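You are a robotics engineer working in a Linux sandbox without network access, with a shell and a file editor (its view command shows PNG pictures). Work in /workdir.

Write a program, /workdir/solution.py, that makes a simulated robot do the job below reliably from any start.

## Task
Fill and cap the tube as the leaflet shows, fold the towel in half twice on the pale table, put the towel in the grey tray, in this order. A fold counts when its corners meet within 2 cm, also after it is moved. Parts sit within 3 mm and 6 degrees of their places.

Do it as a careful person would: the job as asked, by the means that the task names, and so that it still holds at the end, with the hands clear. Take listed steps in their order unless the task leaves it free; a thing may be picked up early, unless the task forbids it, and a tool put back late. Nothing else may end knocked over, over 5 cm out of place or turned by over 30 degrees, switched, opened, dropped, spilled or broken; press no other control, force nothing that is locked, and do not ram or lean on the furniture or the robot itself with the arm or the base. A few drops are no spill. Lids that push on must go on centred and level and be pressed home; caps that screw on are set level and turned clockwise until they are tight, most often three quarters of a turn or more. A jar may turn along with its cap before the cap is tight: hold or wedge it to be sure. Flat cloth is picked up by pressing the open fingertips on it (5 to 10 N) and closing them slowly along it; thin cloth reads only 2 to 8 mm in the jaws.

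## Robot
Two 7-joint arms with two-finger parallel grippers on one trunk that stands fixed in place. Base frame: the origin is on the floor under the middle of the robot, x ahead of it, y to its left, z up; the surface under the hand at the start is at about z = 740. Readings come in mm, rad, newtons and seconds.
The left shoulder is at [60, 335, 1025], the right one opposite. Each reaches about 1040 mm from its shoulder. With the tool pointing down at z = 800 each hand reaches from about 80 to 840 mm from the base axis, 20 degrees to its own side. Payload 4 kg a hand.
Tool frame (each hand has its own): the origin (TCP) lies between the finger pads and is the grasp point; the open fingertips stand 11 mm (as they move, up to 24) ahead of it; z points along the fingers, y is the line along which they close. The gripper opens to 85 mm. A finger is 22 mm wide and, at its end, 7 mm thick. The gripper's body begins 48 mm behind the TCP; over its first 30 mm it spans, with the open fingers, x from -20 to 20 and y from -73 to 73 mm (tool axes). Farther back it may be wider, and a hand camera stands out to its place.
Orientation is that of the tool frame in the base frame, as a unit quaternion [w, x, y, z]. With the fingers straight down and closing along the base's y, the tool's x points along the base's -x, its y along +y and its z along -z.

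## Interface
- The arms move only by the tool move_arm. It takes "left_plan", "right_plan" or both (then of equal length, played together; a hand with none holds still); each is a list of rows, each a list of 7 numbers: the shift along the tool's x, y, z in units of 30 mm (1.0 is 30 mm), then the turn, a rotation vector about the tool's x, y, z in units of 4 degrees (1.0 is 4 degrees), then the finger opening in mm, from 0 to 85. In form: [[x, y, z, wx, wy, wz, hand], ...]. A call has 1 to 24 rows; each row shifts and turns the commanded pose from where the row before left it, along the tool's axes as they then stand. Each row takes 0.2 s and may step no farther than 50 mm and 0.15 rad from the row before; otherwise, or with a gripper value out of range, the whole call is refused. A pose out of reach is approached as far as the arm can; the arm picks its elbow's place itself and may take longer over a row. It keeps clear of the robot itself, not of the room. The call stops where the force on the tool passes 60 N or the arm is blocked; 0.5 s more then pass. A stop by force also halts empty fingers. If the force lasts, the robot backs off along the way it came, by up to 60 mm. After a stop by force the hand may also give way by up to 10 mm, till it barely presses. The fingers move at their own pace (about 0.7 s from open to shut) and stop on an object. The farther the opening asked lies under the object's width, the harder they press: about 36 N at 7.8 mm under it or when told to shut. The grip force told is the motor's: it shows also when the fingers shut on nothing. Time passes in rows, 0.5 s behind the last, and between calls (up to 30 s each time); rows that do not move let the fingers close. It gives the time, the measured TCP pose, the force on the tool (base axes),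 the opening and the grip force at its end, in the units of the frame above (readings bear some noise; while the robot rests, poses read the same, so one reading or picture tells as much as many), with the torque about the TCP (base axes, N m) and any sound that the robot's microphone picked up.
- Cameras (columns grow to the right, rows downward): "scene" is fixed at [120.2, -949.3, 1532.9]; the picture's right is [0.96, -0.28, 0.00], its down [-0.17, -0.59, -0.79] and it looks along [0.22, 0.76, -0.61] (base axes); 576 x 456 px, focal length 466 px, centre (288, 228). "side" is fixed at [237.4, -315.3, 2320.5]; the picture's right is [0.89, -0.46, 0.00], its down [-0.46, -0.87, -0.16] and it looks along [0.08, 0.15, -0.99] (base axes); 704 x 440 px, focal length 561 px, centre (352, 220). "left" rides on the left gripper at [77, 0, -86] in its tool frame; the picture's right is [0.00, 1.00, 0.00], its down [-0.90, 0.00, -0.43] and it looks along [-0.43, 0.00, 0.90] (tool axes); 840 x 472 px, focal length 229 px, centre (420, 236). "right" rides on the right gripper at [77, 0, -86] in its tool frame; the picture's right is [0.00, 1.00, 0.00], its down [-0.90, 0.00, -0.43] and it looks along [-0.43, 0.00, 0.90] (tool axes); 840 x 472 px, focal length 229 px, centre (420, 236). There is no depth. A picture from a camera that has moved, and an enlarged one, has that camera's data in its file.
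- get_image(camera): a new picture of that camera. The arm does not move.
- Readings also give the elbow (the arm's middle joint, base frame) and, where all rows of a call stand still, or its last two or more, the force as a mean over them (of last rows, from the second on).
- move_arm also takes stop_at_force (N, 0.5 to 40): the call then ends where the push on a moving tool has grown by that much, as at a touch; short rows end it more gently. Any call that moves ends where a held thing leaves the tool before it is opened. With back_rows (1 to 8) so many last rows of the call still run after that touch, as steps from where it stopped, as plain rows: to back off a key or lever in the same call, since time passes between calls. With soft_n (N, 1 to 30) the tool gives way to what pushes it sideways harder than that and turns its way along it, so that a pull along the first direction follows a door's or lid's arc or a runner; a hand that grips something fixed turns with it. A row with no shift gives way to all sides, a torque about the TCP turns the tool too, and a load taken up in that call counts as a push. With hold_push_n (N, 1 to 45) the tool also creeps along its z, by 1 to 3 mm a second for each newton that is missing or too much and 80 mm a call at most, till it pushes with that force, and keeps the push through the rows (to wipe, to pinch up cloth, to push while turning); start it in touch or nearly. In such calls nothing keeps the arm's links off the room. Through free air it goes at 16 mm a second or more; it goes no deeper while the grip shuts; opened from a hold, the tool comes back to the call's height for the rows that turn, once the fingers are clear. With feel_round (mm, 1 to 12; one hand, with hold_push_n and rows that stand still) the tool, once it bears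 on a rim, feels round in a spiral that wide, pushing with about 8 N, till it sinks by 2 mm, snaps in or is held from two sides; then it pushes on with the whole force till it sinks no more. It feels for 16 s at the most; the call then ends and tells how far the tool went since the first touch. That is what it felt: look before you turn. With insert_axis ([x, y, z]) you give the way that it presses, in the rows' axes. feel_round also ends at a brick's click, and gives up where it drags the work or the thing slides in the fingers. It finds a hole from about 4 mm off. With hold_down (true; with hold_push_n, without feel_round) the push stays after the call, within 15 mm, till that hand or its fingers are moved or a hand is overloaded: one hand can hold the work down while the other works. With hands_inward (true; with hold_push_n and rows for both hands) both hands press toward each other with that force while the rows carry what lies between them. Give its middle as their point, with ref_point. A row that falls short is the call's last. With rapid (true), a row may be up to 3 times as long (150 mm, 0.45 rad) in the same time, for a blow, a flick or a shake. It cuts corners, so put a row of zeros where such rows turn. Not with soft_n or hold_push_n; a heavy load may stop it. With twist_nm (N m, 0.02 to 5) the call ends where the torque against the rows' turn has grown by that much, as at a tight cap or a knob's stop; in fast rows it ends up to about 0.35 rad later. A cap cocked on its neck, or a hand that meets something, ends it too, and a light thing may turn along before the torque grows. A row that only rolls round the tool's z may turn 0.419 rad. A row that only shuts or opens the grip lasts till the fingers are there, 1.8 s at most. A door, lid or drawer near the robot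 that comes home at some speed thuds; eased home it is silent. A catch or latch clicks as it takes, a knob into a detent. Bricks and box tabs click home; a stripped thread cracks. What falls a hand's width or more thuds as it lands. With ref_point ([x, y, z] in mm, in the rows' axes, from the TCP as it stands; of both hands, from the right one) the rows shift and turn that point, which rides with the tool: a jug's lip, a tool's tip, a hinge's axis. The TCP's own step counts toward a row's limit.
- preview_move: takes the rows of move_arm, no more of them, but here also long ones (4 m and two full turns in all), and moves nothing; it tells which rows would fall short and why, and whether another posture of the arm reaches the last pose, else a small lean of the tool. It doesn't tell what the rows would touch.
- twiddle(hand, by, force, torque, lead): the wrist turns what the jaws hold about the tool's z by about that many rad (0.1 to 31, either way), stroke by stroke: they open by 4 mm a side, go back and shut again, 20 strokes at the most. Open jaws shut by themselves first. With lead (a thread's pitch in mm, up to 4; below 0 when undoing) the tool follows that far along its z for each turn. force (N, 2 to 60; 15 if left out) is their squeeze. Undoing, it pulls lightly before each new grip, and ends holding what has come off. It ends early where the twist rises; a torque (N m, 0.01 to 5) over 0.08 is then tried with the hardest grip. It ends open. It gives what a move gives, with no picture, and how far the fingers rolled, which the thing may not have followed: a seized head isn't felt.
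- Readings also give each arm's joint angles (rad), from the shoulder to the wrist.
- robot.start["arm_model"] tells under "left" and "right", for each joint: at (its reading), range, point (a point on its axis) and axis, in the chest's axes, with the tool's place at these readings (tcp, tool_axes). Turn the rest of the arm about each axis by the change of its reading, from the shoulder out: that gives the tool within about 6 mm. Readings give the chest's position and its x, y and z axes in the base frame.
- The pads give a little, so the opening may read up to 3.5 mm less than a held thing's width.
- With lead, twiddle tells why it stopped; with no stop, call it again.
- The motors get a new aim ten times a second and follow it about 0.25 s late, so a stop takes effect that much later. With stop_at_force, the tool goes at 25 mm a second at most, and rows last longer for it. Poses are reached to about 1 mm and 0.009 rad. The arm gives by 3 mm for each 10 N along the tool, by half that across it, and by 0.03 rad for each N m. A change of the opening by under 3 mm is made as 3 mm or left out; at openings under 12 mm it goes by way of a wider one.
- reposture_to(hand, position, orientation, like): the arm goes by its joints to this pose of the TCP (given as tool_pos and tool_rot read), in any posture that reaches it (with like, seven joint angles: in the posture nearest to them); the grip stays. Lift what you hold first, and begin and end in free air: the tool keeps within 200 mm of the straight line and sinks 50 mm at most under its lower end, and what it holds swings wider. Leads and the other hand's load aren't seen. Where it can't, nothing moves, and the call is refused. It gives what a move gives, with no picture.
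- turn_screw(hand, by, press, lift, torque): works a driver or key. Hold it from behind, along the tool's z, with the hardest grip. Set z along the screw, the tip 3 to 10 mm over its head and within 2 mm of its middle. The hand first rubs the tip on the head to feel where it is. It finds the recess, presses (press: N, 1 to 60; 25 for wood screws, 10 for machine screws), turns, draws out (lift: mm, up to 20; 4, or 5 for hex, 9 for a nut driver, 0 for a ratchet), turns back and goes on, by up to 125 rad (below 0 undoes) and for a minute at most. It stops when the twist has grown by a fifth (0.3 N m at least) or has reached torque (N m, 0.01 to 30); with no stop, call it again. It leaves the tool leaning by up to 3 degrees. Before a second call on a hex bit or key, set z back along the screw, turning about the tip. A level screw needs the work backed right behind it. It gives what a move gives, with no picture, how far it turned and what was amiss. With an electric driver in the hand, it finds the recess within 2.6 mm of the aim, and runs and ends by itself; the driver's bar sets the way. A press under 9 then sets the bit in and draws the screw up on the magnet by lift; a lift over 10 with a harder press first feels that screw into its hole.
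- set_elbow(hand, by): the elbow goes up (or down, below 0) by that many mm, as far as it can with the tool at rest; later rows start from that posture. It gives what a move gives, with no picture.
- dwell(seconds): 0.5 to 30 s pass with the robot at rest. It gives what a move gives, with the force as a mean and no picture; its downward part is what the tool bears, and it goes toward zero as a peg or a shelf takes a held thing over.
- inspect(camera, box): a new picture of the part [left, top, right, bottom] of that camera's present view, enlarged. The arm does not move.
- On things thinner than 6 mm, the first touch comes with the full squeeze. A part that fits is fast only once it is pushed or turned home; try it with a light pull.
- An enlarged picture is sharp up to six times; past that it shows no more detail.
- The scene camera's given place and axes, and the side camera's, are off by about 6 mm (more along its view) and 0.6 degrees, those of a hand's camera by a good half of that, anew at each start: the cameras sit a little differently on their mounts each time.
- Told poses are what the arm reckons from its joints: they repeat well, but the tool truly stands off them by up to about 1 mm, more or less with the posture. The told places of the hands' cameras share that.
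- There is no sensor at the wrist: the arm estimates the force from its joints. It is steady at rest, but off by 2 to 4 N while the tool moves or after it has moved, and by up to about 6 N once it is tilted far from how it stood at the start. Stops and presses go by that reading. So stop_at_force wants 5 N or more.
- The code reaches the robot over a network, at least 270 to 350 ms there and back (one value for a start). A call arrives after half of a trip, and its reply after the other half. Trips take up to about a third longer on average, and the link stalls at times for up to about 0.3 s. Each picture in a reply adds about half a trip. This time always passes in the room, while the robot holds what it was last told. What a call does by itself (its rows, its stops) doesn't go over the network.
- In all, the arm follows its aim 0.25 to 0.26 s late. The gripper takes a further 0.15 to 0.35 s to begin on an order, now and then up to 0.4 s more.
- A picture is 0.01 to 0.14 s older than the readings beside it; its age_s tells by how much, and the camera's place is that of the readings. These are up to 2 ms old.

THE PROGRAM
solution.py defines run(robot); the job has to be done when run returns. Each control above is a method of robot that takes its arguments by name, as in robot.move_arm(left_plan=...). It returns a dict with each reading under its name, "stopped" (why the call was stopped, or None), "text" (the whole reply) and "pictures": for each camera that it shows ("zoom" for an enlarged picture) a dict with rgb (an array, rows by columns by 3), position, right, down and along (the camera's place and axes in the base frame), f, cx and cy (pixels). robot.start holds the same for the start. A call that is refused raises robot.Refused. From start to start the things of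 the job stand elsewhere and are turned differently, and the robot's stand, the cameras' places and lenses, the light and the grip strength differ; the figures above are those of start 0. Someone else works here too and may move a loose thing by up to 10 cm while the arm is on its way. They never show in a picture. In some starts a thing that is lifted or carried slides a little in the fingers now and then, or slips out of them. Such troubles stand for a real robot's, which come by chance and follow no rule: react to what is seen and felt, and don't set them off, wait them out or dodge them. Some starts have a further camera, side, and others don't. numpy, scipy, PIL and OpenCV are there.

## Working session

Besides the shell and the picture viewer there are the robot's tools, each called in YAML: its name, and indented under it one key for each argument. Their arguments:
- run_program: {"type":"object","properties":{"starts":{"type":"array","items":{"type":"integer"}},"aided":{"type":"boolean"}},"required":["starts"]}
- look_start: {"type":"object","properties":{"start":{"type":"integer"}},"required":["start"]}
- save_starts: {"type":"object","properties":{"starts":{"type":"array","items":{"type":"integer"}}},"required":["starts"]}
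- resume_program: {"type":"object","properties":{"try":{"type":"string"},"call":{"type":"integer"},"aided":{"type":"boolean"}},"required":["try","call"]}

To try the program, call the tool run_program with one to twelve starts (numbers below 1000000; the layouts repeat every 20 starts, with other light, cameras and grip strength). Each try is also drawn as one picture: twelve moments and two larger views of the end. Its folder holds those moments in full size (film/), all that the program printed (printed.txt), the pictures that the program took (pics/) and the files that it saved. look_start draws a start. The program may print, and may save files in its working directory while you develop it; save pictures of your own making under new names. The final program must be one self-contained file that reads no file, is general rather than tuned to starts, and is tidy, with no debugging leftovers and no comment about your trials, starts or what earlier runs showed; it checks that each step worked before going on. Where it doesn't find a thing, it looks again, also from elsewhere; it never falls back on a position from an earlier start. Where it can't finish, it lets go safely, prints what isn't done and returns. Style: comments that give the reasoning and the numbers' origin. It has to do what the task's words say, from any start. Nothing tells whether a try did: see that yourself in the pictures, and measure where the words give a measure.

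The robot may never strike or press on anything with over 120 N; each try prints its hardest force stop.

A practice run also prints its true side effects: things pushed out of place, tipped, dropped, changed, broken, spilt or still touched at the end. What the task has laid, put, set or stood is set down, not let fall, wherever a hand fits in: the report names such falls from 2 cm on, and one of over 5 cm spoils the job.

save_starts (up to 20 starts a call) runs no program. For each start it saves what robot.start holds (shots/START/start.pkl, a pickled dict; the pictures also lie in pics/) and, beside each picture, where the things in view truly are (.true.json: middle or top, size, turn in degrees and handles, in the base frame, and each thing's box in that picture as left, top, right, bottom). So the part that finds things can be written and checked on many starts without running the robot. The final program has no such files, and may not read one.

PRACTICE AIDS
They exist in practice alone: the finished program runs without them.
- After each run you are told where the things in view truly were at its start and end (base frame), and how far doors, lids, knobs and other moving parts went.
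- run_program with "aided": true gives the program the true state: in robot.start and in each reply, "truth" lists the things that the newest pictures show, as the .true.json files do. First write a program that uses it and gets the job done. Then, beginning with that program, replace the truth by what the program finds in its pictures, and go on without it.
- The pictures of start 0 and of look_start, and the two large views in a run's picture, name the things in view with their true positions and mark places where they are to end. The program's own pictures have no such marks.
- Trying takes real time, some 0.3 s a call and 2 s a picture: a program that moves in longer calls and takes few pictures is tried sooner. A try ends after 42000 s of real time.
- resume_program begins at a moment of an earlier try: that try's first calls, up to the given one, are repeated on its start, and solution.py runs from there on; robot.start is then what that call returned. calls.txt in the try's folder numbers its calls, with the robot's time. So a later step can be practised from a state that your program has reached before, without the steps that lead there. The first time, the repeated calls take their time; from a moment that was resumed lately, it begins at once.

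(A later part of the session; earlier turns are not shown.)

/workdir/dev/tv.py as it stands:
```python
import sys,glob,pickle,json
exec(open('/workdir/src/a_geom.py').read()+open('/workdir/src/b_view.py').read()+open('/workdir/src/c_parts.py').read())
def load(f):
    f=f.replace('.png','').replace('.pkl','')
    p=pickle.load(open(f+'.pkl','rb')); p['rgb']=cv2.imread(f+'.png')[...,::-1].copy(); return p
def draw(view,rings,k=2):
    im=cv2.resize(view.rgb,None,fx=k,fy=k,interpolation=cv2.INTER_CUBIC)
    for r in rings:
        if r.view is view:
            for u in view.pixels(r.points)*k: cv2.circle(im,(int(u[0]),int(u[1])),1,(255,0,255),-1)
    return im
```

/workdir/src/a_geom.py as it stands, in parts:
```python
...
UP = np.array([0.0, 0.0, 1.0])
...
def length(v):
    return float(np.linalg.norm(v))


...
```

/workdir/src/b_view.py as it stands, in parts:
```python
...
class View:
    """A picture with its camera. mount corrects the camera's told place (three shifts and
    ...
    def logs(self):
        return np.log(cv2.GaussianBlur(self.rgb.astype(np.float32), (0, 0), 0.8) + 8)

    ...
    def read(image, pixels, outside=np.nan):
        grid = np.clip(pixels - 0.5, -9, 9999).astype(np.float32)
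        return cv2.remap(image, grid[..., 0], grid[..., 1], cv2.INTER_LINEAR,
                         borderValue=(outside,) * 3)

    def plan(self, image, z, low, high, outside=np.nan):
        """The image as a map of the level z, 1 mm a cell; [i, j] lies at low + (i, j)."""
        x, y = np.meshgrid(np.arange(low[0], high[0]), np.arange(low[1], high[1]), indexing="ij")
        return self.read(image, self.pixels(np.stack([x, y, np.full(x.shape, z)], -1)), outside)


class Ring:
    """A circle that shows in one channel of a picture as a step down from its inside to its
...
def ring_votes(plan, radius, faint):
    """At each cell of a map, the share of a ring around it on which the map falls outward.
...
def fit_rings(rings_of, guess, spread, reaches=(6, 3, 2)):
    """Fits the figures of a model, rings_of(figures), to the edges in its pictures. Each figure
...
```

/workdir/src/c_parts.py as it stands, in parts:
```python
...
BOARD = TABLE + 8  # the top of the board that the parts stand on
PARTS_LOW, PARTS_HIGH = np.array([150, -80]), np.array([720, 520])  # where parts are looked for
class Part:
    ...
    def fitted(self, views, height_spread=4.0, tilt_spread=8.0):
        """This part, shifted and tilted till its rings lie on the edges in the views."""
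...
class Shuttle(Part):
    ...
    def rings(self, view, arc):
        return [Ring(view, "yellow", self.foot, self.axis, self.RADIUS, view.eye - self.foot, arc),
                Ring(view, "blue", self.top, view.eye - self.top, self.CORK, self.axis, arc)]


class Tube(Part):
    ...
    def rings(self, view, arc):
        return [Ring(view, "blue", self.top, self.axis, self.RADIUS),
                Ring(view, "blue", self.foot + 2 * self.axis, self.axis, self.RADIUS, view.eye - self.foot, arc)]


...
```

```bash
cd /workdir
cat > dev/q4.py <<'E'
exec(open('/workdir/dev/tv.py').read())
import re
o=[]
for s in (0,10,14,16):
    d=f'/workdir/runs/010_start{s}/'; log=open(d+'log.txt').read()
    m=np.array(re.search(r'mount \[(.*)\]',log).group(1).split(),float)
    for n in re.findall(r'#(\d+) t\d+ inhand',log)[:2]:
        v=View(load(d+'%03d_leftz'%int(n)),m)
        t=max([t for t in v.picture['truth'] if 'prac' in t['name']],key=lambda t:t['centre'][2])
        S=Shuttle(np.array(t['centre'])-42.5*UP); F=S.fitted([v])
        a=draw(v,F.rings(v,100),1)[:,220:620]; g=cv2.cvtColor(np.clip((v.blue+1.2)*255/1.4,0,255).astype(np.uint8),cv2.COLOR_GRAY2RGB)[:,220:620]
        o.append(np.vstack([a,g])); print(s,n,(F.foot+42.5*F.axis-t['centre']).round(1),round(F.tilt,1),t['tilt'],F.shares.round(1))
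cv2.imwrite('/workdir/view/a.png',np.hstack(o[:5])[...,::-1])
E
python3 dev/q4.py
```

```text
0 22 [ 1.9 -1.6  1.1] 0.8 0 [0.9 0.7]
0 26 [ 1.7 -1.   0.8] 0.4 0 [1.  0.6]
10 39 [3.9 2.7 3.3] 5.6 1 [1.  0.4]
10 44 [2.6 2.5 3.9] 1.6 5 [1.  0.5]
14 47 [ 1.  -0.3 -0.7] 1.3 0 [0.8 0.9]
14 50 [ 0.9 -1.5  2.6] 2.8 2 [1.  0.7]
16 24 [ 2.7 -1.6  0.8] 0.9 0 [0.8 0.6]
16 29 [ 3.  -1.   0.4] 1.4 1 [0.8 0.6]
```

View /workdir/view/a.png

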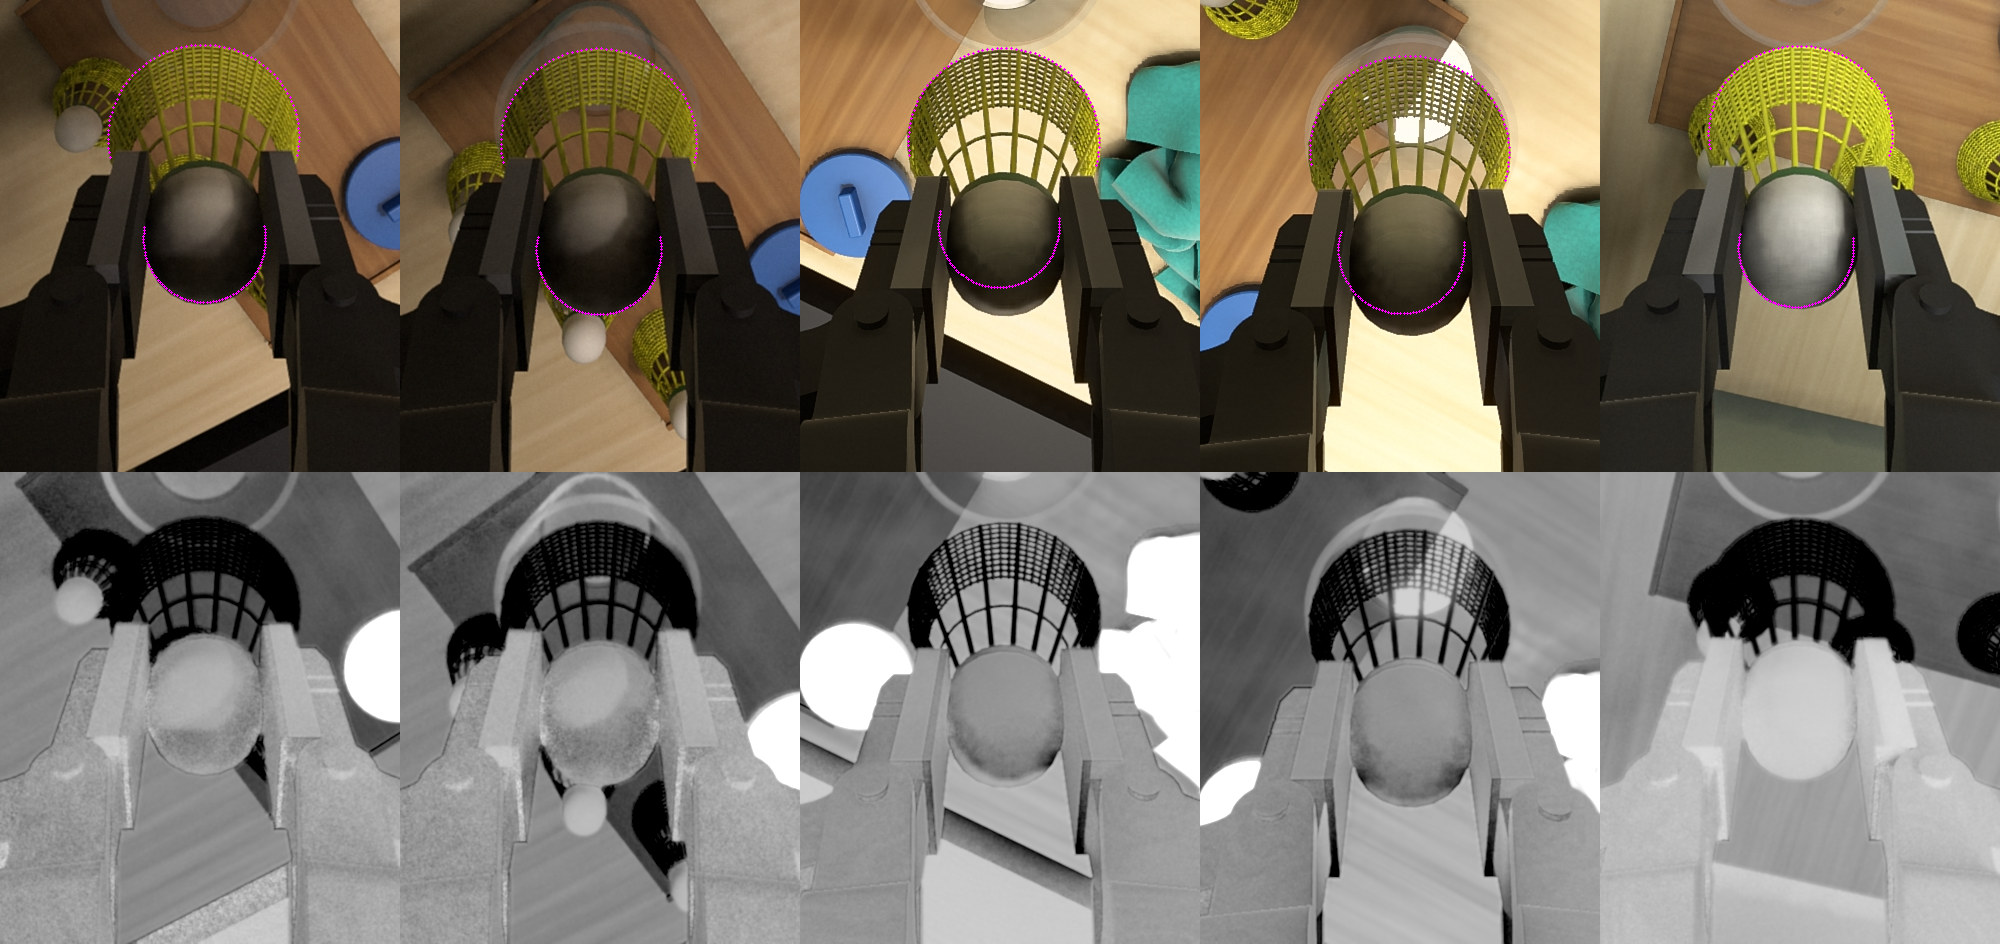

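```bash
cd /workdir; cat > dev/q5.py <<'E'
exec(open('/workdir/dev/tv.py').read())
import re
def mount(d):
    r=re.search(r'mount \[(.*)\]',open(d+'log.txt').read()); return np.array(r.group(1).split(),float) if r else np.zeros(6)
def tube_votes(view):
    red,green,blue=np.moveaxis(view.logs,-1,0)
    # seen through or beside clear plastic, wood stays warm and light
    other=(view.blue>np.median(view.blue[:260])+0.55)|(green-red>0.2)|(view.logs.max(axis=2)<3.7)
    other=cv2.dilate(other.astype(np.uint8),np.ones((7,7),np.uint8))>0
    img=np.where(other,np.nan,view.blue).astype(np.float32)
    rims=ring_votes(view.plan(img,BOARD+177,PARTS_LOW,PARTS_HIGH),37.3,0.012)
    feet=ring_votes(view.plan(img,BOARD+2,PARTS_LOW,PARTS_HIGH),36,0.02)
    return rims,feet
R=[]
for d in sorted(glob.glob('/workdir/runs/010_start*/')):
    m=mount(d)
    for f in sorted(glob.glob(d+'[0-9]*_left.png'))[:22]:
        v=View(load(f),m); t=[t for t in v.picture['truth'] if t['name']=='clear tube']
        if not t or t[0]['tilt']>20: continue
        c=np.array(t[0]['centre'])[:2]-([0,19] if t[0]['tilt']>8 else [0,0]); dist=length(c-v.eye[:2])
        if v.eye[2]<1050: continue
        rims,feet=tube_votes(v)
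        x,y=np.ogrid[PARTS_LOW[0]:PARTS_HIGH[0],PARTS_LOW[1]:PARTS_HIGH[1]]; near=np.hypot(x-c[0],y-c[1])<10
        both=rims+np.maximum(ndimage.maximum_filter(feet,9),ndimage.maximum_filter(feet,81)-0.15)/2
        far=np.hypot(x-c[0],y-c[1])>50
        R.append((dist,rims[near].max(),rims[far].max(),both[near].max(),both[far].max(),f[14:],PARTS_LOW+np.unravel_index(np.where(far,both,0).argmax(),both.shape)))
R.sort(key=lambda r:r[0])
for a,b in((0,15),(15,40),(40,80),(80,130),(130,200),(200,500)):
    S=np.array([r[1:5] for r in R if a<=r[0]<b]); print(a,b,len(S),'rim',np.percentile(S[:,0],[0,50]).round(2),'false',np.percentile(S[:,1],[50,100]).round(2),'both',np.percentile(S[:,2],[0,50]).round(2),'false',np.percentile(S[:,3],[50,100]).round(2),'wins',(S[:,2]>S[:,3]).mean().round(2))
for r in R:
    if r[0]<130 and r[3]<r[4]+.1: print(np.round(r[:5],2),r[5:])
E
python3 dev/q5.py
cat > dev/q6.py <<'E'
exec(open('/workdir/dev/tv.py').read())
import re
View.green=property(lambda s:s.logs[...,1]-np.maximum(s.logs[...,0],s.logs[...,2]))
for s in (0,1,10,14,16):
    d=f'/workdir/runs/010_start{s}/'; log=open(d+'log.txt').read()
    m=np.array(re.search(r'mount \[(.*)\]',log).group(1).split(),float)
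    for kind in('shuttle','inhand'):
      for n in re.findall(r'#(\d+) t\d+ '+kind,log)[:5]:
        v=View(load(d+'%03d_leftz'%int(n)),m); S=[t for t in v.picture['truth'] if 'prac' in t['name']]; tcp=np.array(v.picture['state']['left_tool_pos'])
        t=min(S,key=lambda t:length(t['centre']-tcp+[0,0,50]))
        if t['tilt']>1: continue
        foot=np.array(t['centre'])-42.5*UP+(0.5*UP if kind=='shuttle' else 0)
        def rings(f):
            p=foot+[f[0],f[1],0]; top=p+72.5*UP
            return [Ring(v,'yellow',p,UP,f[2],v.eye-p,100),Ring(v,'green',p+f[3]*UP,UP,13.3,v.eye-p,55)]+([Ring(v,'blue',p+f[4]*UP,v.eye-top,f[5],UP,100)] if kind=='shuttle' else [])
        f,sh=fit_rings(rings,[0,0,31.5,56,72.5,12.3],[5,5,2,5,5,2],(5,3,2)); print(s,kind,n,f.round(2),sh.round(1))
E
python3 dev/q6.py
```

```text
0 15 33 rim [0.09 0.49] false [0.33 0.57] both [0.37 0.71] false [0.5  0.71] wins 0.91
15 40 8 rim [0.06 0.39] false [0.33 0.36] both [0.39 0.78] false [0.55 0.62] wins 0.75
40 80 18 rim [0.17 0.28] false [0.34 0.42] both [0.45 0.65] false [0.51 0.8 ] wins 0.78
80 130 42 rim [0.   0.22] false [0.33 0.47] both [0.17 0.5 ] false [0.43 0.76] wins 0.55
130 200 24 rim [0. 0.] false [0.34 0.42] both [0.   0.16] false [0.41 0.72] wins 0.25
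200 500 10 rim [0. 0.] false [0.36 0.39] both [0. 0.] false [0.41 0.62] wins 0.2
[1.73 0.11 0.4  0.61 0.52] ('010_start2/010_left.png', array([457, 116]))
[2.88 0.12 0.35 0.37 0.46] ('010_start10/062_left.png', array([438, 109]))
[2.97 0.12 0.33 0.37 0.45] ('010_start10/057_left.png', array([438, 109]))
[5.18 0.09 0.39 0.59 0.6 ] ('010_start2/032_left.png', array([457, 117]))
[31.97  0.06  0.29  0.39  0.59] ('010_start7/008_left.png', array([513, 176]))
[38.76  0.09  0.33  0.48  0.62] ('010_start2/008_left.png', array([456, 123]))
[40.01  0.35  0.34  0.57  0.5 ] ('010_start16/028_left.png', array([691, 111]))
[56.96  0.25  0.35  0.45  0.37] ('010_start0/047_left.png', array([593, 183]))
[66.31  0.21  0.33  0.58  0.64] ('010_start1/006_left.png', array([476, 146]))
[69.74  0.21  0.37  0.59  0.74] ('010_start14/010_left.png', array([411, 151]))
[70.16  0.21  0.35  0.59  0.72] ('010_start14/015_left.png', array([411, 152]))
[72.83  0.17  0.42  0.56  0.8 ] ('010_start14/006_left.png', array([417, 158]))
[78.2   0.28  0.34  0.48  0.41] ('010_start10/064_left.png', array([403, 302]))
[81.63  0.28  0.32  0.48  0.4 ] ('010_start10/059_left.png', array([381, 314]))
[85.88  0.19  0.31  0.55  0.47] ('010_start1/039_left.png', array([443, 203]))
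[86.46  0.26  0.35  0.49  0.43] ('010_start1/037_left.png', array([428, 323]))
[87.8   0.15  0.33  0.47  0.44] ('010_start1/032_left.png', array([284, 376]))
[8.794e+01 2.000e-02 2.800e-01 3.200e-01 3.800e-01] ('010_start10/020_left.png', array([377, 110]))
[8.838e+01 2.000e-02 3.400e-01 3.400e-01 4.400e-01] ('010_start2/020_left.png', array([413, 107]))
[88.63  0.26  0.28  0.37  0.35] ('010_start16/076_left.png', array([370, 239]))
[89.02  0.12  0.39  0.41  0.42] ('010_start1/024_left.png', array([174, -60]))
[89.68  0.22  0.35  0.27  0.5 ] ('010_start16/081_left.png', array([395, 281]))
[9.008e+01 2.000e-02 3.400e-01 3.600e-01 4.100e-01] ('010_start2/025_left.png', array([425, 308]))
[9.086e+01 3.000e-02 2.500e-01 2.700e-01 3.200e-01] ('010_start4/020_left.png', array([472, 140]))
[91.46  0.1   0.3   0.47  0.54] ('010_start10/025_left.png', array([434, 183]))
[112.31   0.25   0.36   0.65   0.76] ('010_start1/008_left.png', array([472, 143]))
[112.91   0.14   0.38   0.5    0.73] ('010_start14/002_left.png', array([409, 131]))
[115.3    0.     0.3    0.26   0.38] ('010_start10/012_left.png', array([365, 127]))
[116.3    0.14   0.26   0.49   0.56] ('010_start14/020_left.png', array([425, 154]))
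[116.93   0.24   0.38   0.65   0.76] ('010_start14/008_left.png', array([436, 179]))
[117.03   0.14   0.23   0.47   0.54] ('010_start14/012_left.png', array([424, 153]))
[119.19   0.24   0.47   0.65   0.6 ] ('010_start7/004_left.png', array([588, 188]))
[120.21   0.     0.32   0.21   0.39] ('010_start10/022_left.png', array([360, 117]))
[121.38   0.     0.3    0.17   0.34] ('010_start16/078_left.png', array([342, 248]))
[1.2236e+02 1.0000e-02 2.3000e-01 2.5000e-01 4.2000e-01] ('010_start14/018_left.png', array([415, 148]))
[124.19   0.     0.29   0.18   0.34] ('010_start16/068_left.png', array([324, 247]))
[126.05   0.     0.36   0.19   0.39] ('010_start10/017_left.png', array([231, -36]))
[126.72   0.     0.29   0.18   0.34] ('010_start16/073_left.png', array([278, 179]))
0 shuttle 14 [-3.000e-02 -1.180e+00  3.148e+01  5.806e+01  7.059e+01  1.263e+01] [1.  0.9 1. ]
0 shuttle 36 [ 0.11 -0.97 31.44 58.42 71.5  12.44] [1.  1.  0.9]
0 shuttle 58 [-0.8   0.27 31.6  58.77 71.78 12.4 ] [0.9 1.  0.9]
0 inhand 22 [ 0.76 -0.94 31.61 58.68 72.5  12.3 ] [0.9 0.7]
0 inhand 26 [ 1.   -0.78 31.38 60.07 72.5  12.3 ] [1. 1.]
0 inhand 44 [-3.000e-02 -4.400e-01  3.158e+01  5.875e+01  7.250e+01  1.230e+01] [0.9 0.8]
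1 shuttle 57 [ 0.41 -0.69 32.37 59.65 72.4  13.19] [1. 1. 1.]
10 shuttle 31 [ 9.000e-02 -6.000e-02  3.203e+01  5.858e+01  7.262e+01  1.281e+01] [1.  0.9 1. ]
10 shuttle 52 [ 0.58  0.8  32.05 59.15 72.09 12.87] [1. 1. 1.]
10 inhand 39 [-0.37 -0.54 31.82 59.44 72.5  12.3 ] [1.  0.8]
14 shuttle 39 [ 0.63  0.16 31.79 57.75 71.42 12.77] [1. 1. 1.]
14 shuttle 60 [-2.000e-02  6.900e-01  3.173e+01  5.873e+01  7.234e+01  1.230e+01] [1. 1. 1.]
14 shuttle 85 [ 0.34  0.69 31.8  58.62 70.38 12.5 ] [1. 1. 1.]
14 shuttle 108 [2.000e-02 4.000e-01 3.171e+01 5.897e+01 7.076e+01 1.291e+01] [1. 1. 1.]
14 inhand 47 [6.000e-01 6.000e-02 3.196e+01 5.890e+01 7.250e+01 1.230e+01] [0.8 0.9]
14 inhand 70 [-0.28  0.7  31.81 59.97 72.5  12.3 ] [1. 1.]
14 inhand 95 [4.000e-02 5.000e-02 3.162e+01 5.956e+01 7.250e+01 1.230e+01] [1.  0.8]
16 shuttle 14 [ 2.93 -0.82 31.52 56.89 69.18 13.09] [1.  0.9 1. ]
16 shuttle 39 [ 1.66  0.37 31.39 59.35 72.17 12.14] [1. 1. 1.]
16 inhand 24 [ 1.77 -0.61 31.86 56.66 72.5  12.3 ] [0.8 1. ]
16 inhand 29 [ 1.92 -1.01 32.3  58.14 72.5  12.3 ] [0.7 0.9]
16 inhand 47 [ 1.64 -0.99 31.28 60.63 72.5  12.3 ] [1. 1.]
```

```bash
cd /workdir; ls; wc -l src/* dev/*.py; ls runs
```

```text
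dev
pics
runs
shots
solution.py
src
start0
view
  100 src/a_geom.py
  127 src/b_view.py
  174 src/c_parts.py
  109 src/d_arms.py
  303 src/e_tube.py
   45 src/zdev.py
  104 dev/base.py
   59 dev/base0.py
   70 dev/cloth0.py
   33 dev/e2.py
   35 dev/e3.py
   44 dev/e4.py
   22 dev/kin.py
   15 dev/mont.py
   14 dev/q1.py
   16 dev/q2.py
   21 dev/q3.py
   13 dev/q4.py
   31 dev/q5.py
   16 dev/q6.py
    6 dev/showlog.py
   11 dev/t0.py
   44 dev/t1.py
   11 dev/tv.py
   16 dev/vis.py
 1439 total
002_start0
003_start0
004_start0
004_start1
004_start5
004_start8
005_start0
005_start4
005_start7
005_start9
006_start0
006_start4
006_start7
006_start9
007_start0
007_start1
007_start3
007_start4
007_start6
007_start7
007_start8
007_start9
008_start0
009_start0
009_start1
009_start14
009_start16
009_start2
009_start4
010_start0
010_start1
010_start10
010_start14
010_start16
010_start2
010_start4
010_start7
```

```bash
cd /workdir; cat src/a_geom.py src/b_view.py src/c_parts.py
```

```text
"""Fills and caps the shuttle tube, folds the towel twice and lays it in the tray.

Lengths are in mm and angles in degrees, in the base frame unless said otherwise.
"""
from functools import cached_property

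import cv2
import numpy as np
from scipy import ndimage
from scipy.optimize import least_squares
from scipy.spatial.transform import Rotation

HANDS = ("left", "right")
UP = np.array([0.0, 0.0, 1.0])
DOWN = np.diag([-1.0, 1.0, -1.0])  # tool axes with the fingers down, closing along y
TABLE = 740.0


class Failed(Exception):
    """A step that could not be done, even when tried again."""


# ---------------------------------------------------------------- geometry

def length(v):
    return float(np.linalg.norm(v))


def unit(v):
    return np.asarray(v, float) / max(length(v), 1e-9)


def heading(v):
    return float(np.degrees(np.arctan2(v[1], v[0])))


def toward(angle):
    return np.array([np.cos(np.radians(angle)), np.sin(np.radians(angle))])


def at(xy, z):
    return np.array([xy[0], xy[1], z], float)


def turn(vector):
    """The matrix of a rotation vector given in degrees."""
    return Rotation.from_rotvec(np.radians(vector)).as_matrix()


def angle_between(a, b):
    return float(np.degrees(np.arccos(np.clip(unit(a) @ unit(b), -1, 1))))


def swing(a, b):
    """The least rotation that takes direction a to direction b."""
    return turn(unit(np.cross(a, b)) * angle_between(a, b))


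class Pose:
    """A tool pose. yaw turns the down-pointing hand about the vertical and is not wrapped,
    as the wrist has end stops. lean is level, and tells where the fingers point and how far."""

    def __init__(self, p, yaw, lean=(0, 0)):
        self.p, self.yaw, self.lean = np.array(p, float), float(yaw), np.array(lean, float)

    @classmethod
    def of(cls, p, axes, near_yaw):
        lean = unit(axes[:2, 2]) * angle_between(axes[:, 2], -UP)
        yaw = heading(-(swing(axes[:, 2], -UP) @ axes)[:, 0])
        return cls(p, yaw + 360 * round((near_yaw - yaw) / 360), lean)

    @cached_property
    def axes(self):
        return turn([self.lean[1], -self.lean[0], 0]) @ turn([0, 0, self.yaw]) @ DOWN

    def but(self, p=None, z=None, by=(0, 0, 0), yaw=None, lean=None):
        q = self.p.copy()
        if p is not None:
            q[:len(p)] = p
        if z is not None:
            q[2] = z
        q[:len(by)] += by
        return Pose(q, self.yaw if yaw is None else yaw, self.lean if lean is None else lean)

    def mix(self, other, t):
        return Pose(self.p + t * (other.p - self.p), self.yaw + t * (other.yaw - self.yaw),
                    self.lean + t * (other.lean - self.lean))

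    def to_base(self, points):
        return self.p + np.asarray(points) @ self.axes.T

    def to_tool(self, points):
        return (np.asarray(points) - self.p) @ self.axes


def finger_reach(opening):
    """How far the fingertips stand ahead of the TCP. They swing on 57 mm links, from the
    stated 11 mm when open to 24 mm when shut."""
    return 24 - 57 * (0.9956 - np.sqrt(1 - (opening / 114 - 0.094) ** 2))


# ---------------------------------------------------------------- pictures

class View:
    """A picture with its camera. mount corrects the camera's told place (three shifts and
    three turns in its own axes)."""

    def __init__(self, picture, mount=np.zeros(6)):
        self.picture = picture
        self.rgb = np.asarray(picture["rgb"])
        self.f, self.centre = picture["f"], np.array([picture["cx"], picture["cy"]], float)
        self.remount(mount)

    def remount(self, mount):
        told = np.array([self.picture[k] for k in ("right", "down", "along")], float).T
        self.eye = np.array(self.picture["position"], float) + told @ mount[:3]
        self.axes = told @ turn(mount[3:])

    # Ratios of colours hardly change with shade or exposure. The added 8 grey levels keep
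    # the grain of dark pixels out of them.
    @cached_property
    def logs(self):
        return np.log(cv2.GaussianBlur(self.rgb.astype(np.float32), (0, 0), 0.8) + 8)

    @cached_property
    def blue(self):
        """High on the cap, and higher on corks and clear plastic than on any wood."""
        return self.logs[..., 2] - self.logs[..., 0]

    @cached_property
    def yellow(self):
        """High on the shuttles' skirts alone."""
        red, green, blue = np.moveaxis(self.logs, -1, 0)
        return green - blue - abs(green - red)

    def pixels(self, points):
        local = (np.asarray(points, float) - self.eye) @ self.axes
        return self.centre + self.f * local[..., :2] / np.maximum(local[..., 2:], 1e-3)

    def on_level(self, pixels, z):
        """Where the rays through these pixels meet the height z."""
        flat = (np.asarray(pixels, float) - self.centre) / self.f
        rays = flat @ self.axes[:, :2].T + self.axes[:, 2]
        return self.eye + rays * (z - self.eye[2]) / rays[..., 2:]

    @staticmethod
    def read(image, pixels, outside=np.nan):
        grid = np.clip(pixels - 0.5, -9, 9999).astype(np.float32)
        return cv2.remap(image, grid[..., 0], grid[..., 1], cv2.INTER_LINEAR,
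                         borderValue=(outside,) * 3)

    def plan(self, image, z, low, high, outside=np.nan):
        """The image as a map of the level z, 1 mm a cell; [i, j] lies at low + (i, j)."""
        x, y = np.meshgrid(np.arange(low[0], high[0]), np.arange(low[1], high[1]), indexing="ij")
        return self.read(image, self.pixels(np.stack([x, y, np.full(x.shape, z)], -1)), outside)


class Ring:
    """A circle that shows in one channel of a picture as a step down from its inside to its
    outside. Only the part within `arc` degrees of the direction `side` is used."""

    def __init__(self, view, channel, centre, axis, radius, side=UP, arc=180):
        self.view, self.channel = view, channel
        axis = unit(axis)
        side = side if arc < 180 else np.array([1, 0.3, 0])
        first = unit(side - (side @ axis) * axis)
        angles = np.radians(np.linspace(-arc, arc, 72))[:, None]
        self.outward = np.cos(angles) * first + np.sin(angles) * np.cross(axis, first)
        self.points = centre + radius * self.outward

    def find_edges(self, reach):
        """Finds the steepest step up to `reach` mm off each point of the ring."""
        middle = self.view.pixels(self.points)
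        along = np.gradient(middle, axis=0)
        normal = along[:, ::-1] * [1, -1] / (np.linalg.norm(along, axis=1, keepdims=True) + 1e-9)
        normal *= np.sign(((self.view.pixels(self.points + self.outward) - middle) * normal).sum())
        scale = self.view.f / ((self.points - self.view.eye) @ self.view.axes[:, 2])  # px per mm
        gap = max(0.8, 1 / scale.mean())
        offsets = np.linspace(-reach, reach, 41)
        inside, outside = (
            self.view.read(getattr(self.view, self.channel), middle[:, None]
                           + (offsets + shift)[None, :, None] * (scale[:, None] * normal)[:, None])
            for shift in (-gap, gap))
        steps = ndimage.uniform_filter1d(np.nan_to_num(inside - outside), 3, axis=0)
        best = steps.argmax(axis=1)
        strength = np.where((best > 0) & (best < 40), steps.max(axis=1), 0)
        self.usable = strength > max(0.2 * np.median(strength), 0.01)
        self.found = middle + (offsets[best] * scale)[:, None] * normal
        self.normal = normal / scale[:, None]

    def misfit(self, ring):
        """How far (mm) the edges found for this ring lie from another one."""
        return ((ring.view.pixels(ring.points) - self.found) * self.normal).sum(axis=1)[self.usable]


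def ring_votes(plan, radius, faint):
    """At each cell of a map, the share of a ring around it on which the map falls outward.
    Slopes above `faint` (per mm) all count alike, so a whole weak ring beats a crisp arc."""
    gx, gy = np.nan_to_num(np.gradient(cv2.GaussianBlur(plan, (0, 0), 1.5)))
    size = np.maximum(np.hypot(gx, gy), faint)
    x, y = np.mgrid[-50:51, -50:51]
    r = np.maximum(np.hypot(x, y), 1)
    band = abs(r - radius) < 1.5
    return -sum(cv2.filter2D(g / size, -1, (band * d / r / band.sum()).astype(np.float32))
                for g, d in ((gx, x), (gy, y)))


def fit_rings(rings_of, guess, spread, reaches=(6, 3, 2)):
    """Fits the figures of a model, rings_of(figures), to the edges in its pictures. Each figure
    is held to its guess by its spread. Returns them and the share of the rings that was seen."""
    guess = np.array(guess, float)
    figures = guess.copy()
    for reach in reaches:
        seen = rings_of(figures)
        for ring in seen:
            ring.find_edges(reach)

        def misfit(trial):
            off = np.concatenate([a.misfit(b) for a, b in zip(seen, rings_of(trial))])
            # The logarithm lets stray edges go; neighbouring points err alike, hence the third.
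            soft = np.sign(off) * np.sqrt(np.log1p((off / (0.25 * reach)) ** 2))
            return np.concatenate([soft / 3, (trial - guess) / spread])

        figures = least_squares(misfit, figures, x_scale=spread, max_nfev=15).x
    shares = [np.sum(abs(a.misfit(b)) < 0.8) / len(a.points) for a, b in zip(seen, rings_of(figures))]
    return figures, np.array(shares)


# ---------------------------------------------------------------- tube, shuttles and cap

BOARD = TABLE + 8  # the top of the board that the parts stand on
PARTS_LOW, PARTS_HIGH = np.array([150, -80]), np.array([720, 520])  # where parts are looked for


class Part:
    """A round thing, given by the middle of its foot and its axis. Parts that stand half off
    the board lean by up to 15 degrees. Sizes were measured in enlarged pictures."""

    def __init__(self, foot, axis=UP):
        self.foot, self.axis, self.seen = np.array(foot, float), unit(axis), 0.0

    @property
    def top(self):
        return self.foot + self.HEIGHT * self.axis

    @property
    def tilt(self):
        return angle_between(self.axis, UP)

    def fitted(self, views, height_spread=4.0, tilt_spread=8.0):
        """This part, shifted and tilted till its rings lie on the edges in the views."""
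        def part(figures):
            return type(self)(self.foot + figures[:3], turn([*figures[3:], 0]) @ self.axis)

        from_above = [angle_between(view.eye - self.top, self.axis) < 8 for view in views]
        figures, shares = fit_rings(
            lambda f: [ring for view, whole in zip(views, from_above)
                       for ring in part(f).rings(view, 180 if whole else 100)],
            np.zeros(5), [10, 10, height_spread, tilt_spread, tilt_spread])
        result = part(figures)
        result.shares = shares.reshape(len(views), -1).mean(axis=0)
        result.seen = result.shares.min()
        return result


class Shuttle(Part):
    HEIGHT, RADIUS, CORK = 72.5, 31.0, 12.3  # the top is the middle of the cork's dome

    def rings(self, view, arc):
        return [Ring(view, "yellow", self.foot, self.axis, self.RADIUS, view.eye - self.foot, arc),
                Ring(view, "blue", self.top, view.eye - self.top, self.CORK, self.axis, arc)]


class Tube(Part):
    HEIGHT, RADIUS = 179.0, 37.5

    def rings(self, view, arc):
        return [Ring(view, "blue", self.top, self.axis, self.RADIUS),
                Ring(view, "blue", self.foot + 2 * self.axis, self.axis, self.RADIUS, view.eye - self.foot, arc)]


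class Cap(Part):
    HEIGHT, RADIUS = 9.0, 41.0  # of the disc; the handle on it is 10 mm thick and ends at 27 mm

    def rings(self, view, arc):
        side = view.eye - self.foot
        off_axis = length(np.cross(side, self.axis))
        # The outline is the upper edge, but for the stretch where the camera sees the side.
        wall = np.degrees(np.arccos(self.RADIUS / max(off_axis, self.RADIUS + 0.1)))
        return [Ring(view, "blue", self.top, self.axis, self.RADIUS, -side, 180 - wall),
                Ring(view, "blue", self.foot if wall > 10 else self.top, self.axis, self.RADIUS, side, max(wall, 10))]

    def bar_heading(self, view):
        """The way that the handle runs: most of the shading near the middle changes across it."""
        low = np.round(self.top[:2]) - 22
        patch = view.plan(view.logs[..., 2], self.top[2] + 14, low, low + 45)
        gx, gy = np.nan_to_num(np.gradient(cv2.GaussianBlur(patch, (0, 0), 0.8)))
        middle = np.hypot(*np.ogrid[-22:23, -22:23]) < 14
        return np.degrees(np.angle(((gx + 1j * gy)[middle] ** 2).sum())) / 2 + 90


def votes(view, channel, z, radius, faint):
    return ring_votes(view.plan(getattr(view, channel), z, PARTS_LOW, PARTS_HIGH), radius, faint)


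def best_near(response, spot, radius):
    """The highest cell of a map of the parts' area within radius of a spot."""
    x, y = np.ogrid[PARTS_LOW[0]:PARTS_HIGH[0], PARTS_LOW[1]:PARTS_HIGH[1]]
    near = np.where(np.hypot(x - spot[0], y - spot[1]) <= radius, response, -np.inf)
    return PARTS_LOW + np.unravel_index(near.argmax(), near.shape)


def find_shuttles(view):
    """Yellow discs at the height of the board, each with a cork above it."""
    skirts = votes(view, "yellow", BOARD, Shuttle.RADIUS, 0.08)
    corks = votes(view, "blue", BOARD + Shuttle.HEIGHT, Shuttle.CORK, 0.03)
    found = []
    for cell in np.argwhere((skirts == ndimage.maximum_filter(skirts, 61)) & (skirts > 0.4)):
        foot = at(PARTS_LOW + cell, BOARD)
        found.append(Shuttle(foot, at(best_near(corks, foot, 22) - foot[:2], Shuttle.HEIGHT)))
    return found


def find_cap(view):
    """The large blue disc at the height of the board, or None."""
    disc = votes(view, "blue", BOARD + Cap.HEIGHT, Cap.RADIUS, 0.1)
    is_blue = view.plan(view.blue - np.median(view.blue), BOARD + Cap.HEIGHT, PARTS_LOW, PARTS_HIGH, 0) > 0.4
    disc[ndimage.uniform_filter(is_blue.astype(float), 45) < 0.8] = 0
    return Cap(at(best_near(disc, PARTS_LOW, np.inf), BOARD)) if disc.max() > 0.35 else None


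def find_tube(views):
    """Clear plastic greys the wood behind it, most at the rim and at the floor."""
    rims = sum(votes(view, "blue", BOARD + Tube.HEIGHT - 2, Tube.RADIUS, 0.012) for view in views)
    feet = sum(votes(view, "blue", BOARD + 2, Tube.RADIUS, 0.02) for view in views)
    rim = best_near(rims + ndimage.maximum_filter(feet, 81) / 2, PARTS_LOW, np.inf)
    foot = best_near(feet, rim, 45)
    return Tube(at(foot, BOARD), at(rim - foot, Tube.HEIGHT))


def camera_mount(views):
    """How the hand's camera truly sits: the correction that makes views taken with the wrist
    turned different ways agree on where the shuttles' skirts and corks are."""
    sightings = [(view, part) for view in views
                 for part in (s.fitted([view], 0.1) for s in find_shuttles(view)) if part.seen > 0.6]
    if not sightings:
        return np.zeros(6)
    feet = np.array([part.foot for _, part in sightings])
    same = np.linalg.norm(feet[:, None] - feet, axis=2) < 30
    marks = [(view, view.pixels([part.foot, part.top]), np.array([[part.foot[2]], [part.top[2]]]))
             for view, part in sightings]
    spread = np.array([3, 3, 5, 0.4, 0.4, 0.4])  # the stated error of a hand's camera

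    def misfit(mount):
        for view in views:
            view.remount(mount)
        spots = np.array([view.on_level(pixels, z)[:, :2].ravel() for view, pixels, z in marks])
        means = same @ spots / same.sum(axis=1)[:, None]
        return np.concatenate([(spots - means).ravel() / 0.7, mount / spread])

    mount = least_squares(misfit, np.zeros(6), loss="soft_l1").x
    misfit(mount)
    return mount


class Box:
    """A rectangle on the table, its first side the long one."""

    def __init__(self, points):
        centre, size, angle = cv2.minAreaRect(np.float32(points))
        along = toward(angle if size[0] > size[1] else angle + 90)
        along = along if along[0] > 0 else -along
        self.centre, self.half = np.array(centre), np.array([max(size), min(size)]) / 2
        self.axes = np.array([along, [-along[1], along[0]]])

    @property
    def corners(self):
        return self.centre + self.half * [[1, 1], [1, -1], [-1, -1], [-1, 1]] @ self.axes

    def distance(self, points):
        """From the outline; below 0 inside."""
        out = abs((np.asarray(points)[..., :2] - self.centre) @ self.axes.T) - self.half
        return np.linalg.norm(np.maximum(out, 0), axis=-1) + np.minimum(out.max(axis=-1), 0)


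def patches(mask, low):
    """The cells of each connected patch of a map, the largest patch first."""
    labels, count = ndimage.label(mask)
    sizes = np.bincount(labels.ravel())[1:]
    return [np.argwhere(labels == i + 1) + low for i in np.argsort(-sizes)[:6]]


def find_board(view):
    """Wood that is browner than the pale table, in a patch of about 310 by 190 mm, or None."""
    red, green, blue = np.moveaxis(view.plan(view.logs, BOARD, PARTS_LOW, PARTS_HIGH), -1, 0)
    warmth = red - green - np.nanmedian(red - green)
    brown = (warmth > 0.09) & (warmth < 0.45) & (green - blue > 0.15)
    brown = ndimage.binary_closing(ndimage.binary_opening(brown, iterations=2), iterations=3)
    boxes = (Box(cells) for cells in patches(brown, PARTS_LOW))
    return next((box for box in boxes if abs(box.half - [155, 95]).max() < 15), None)
```

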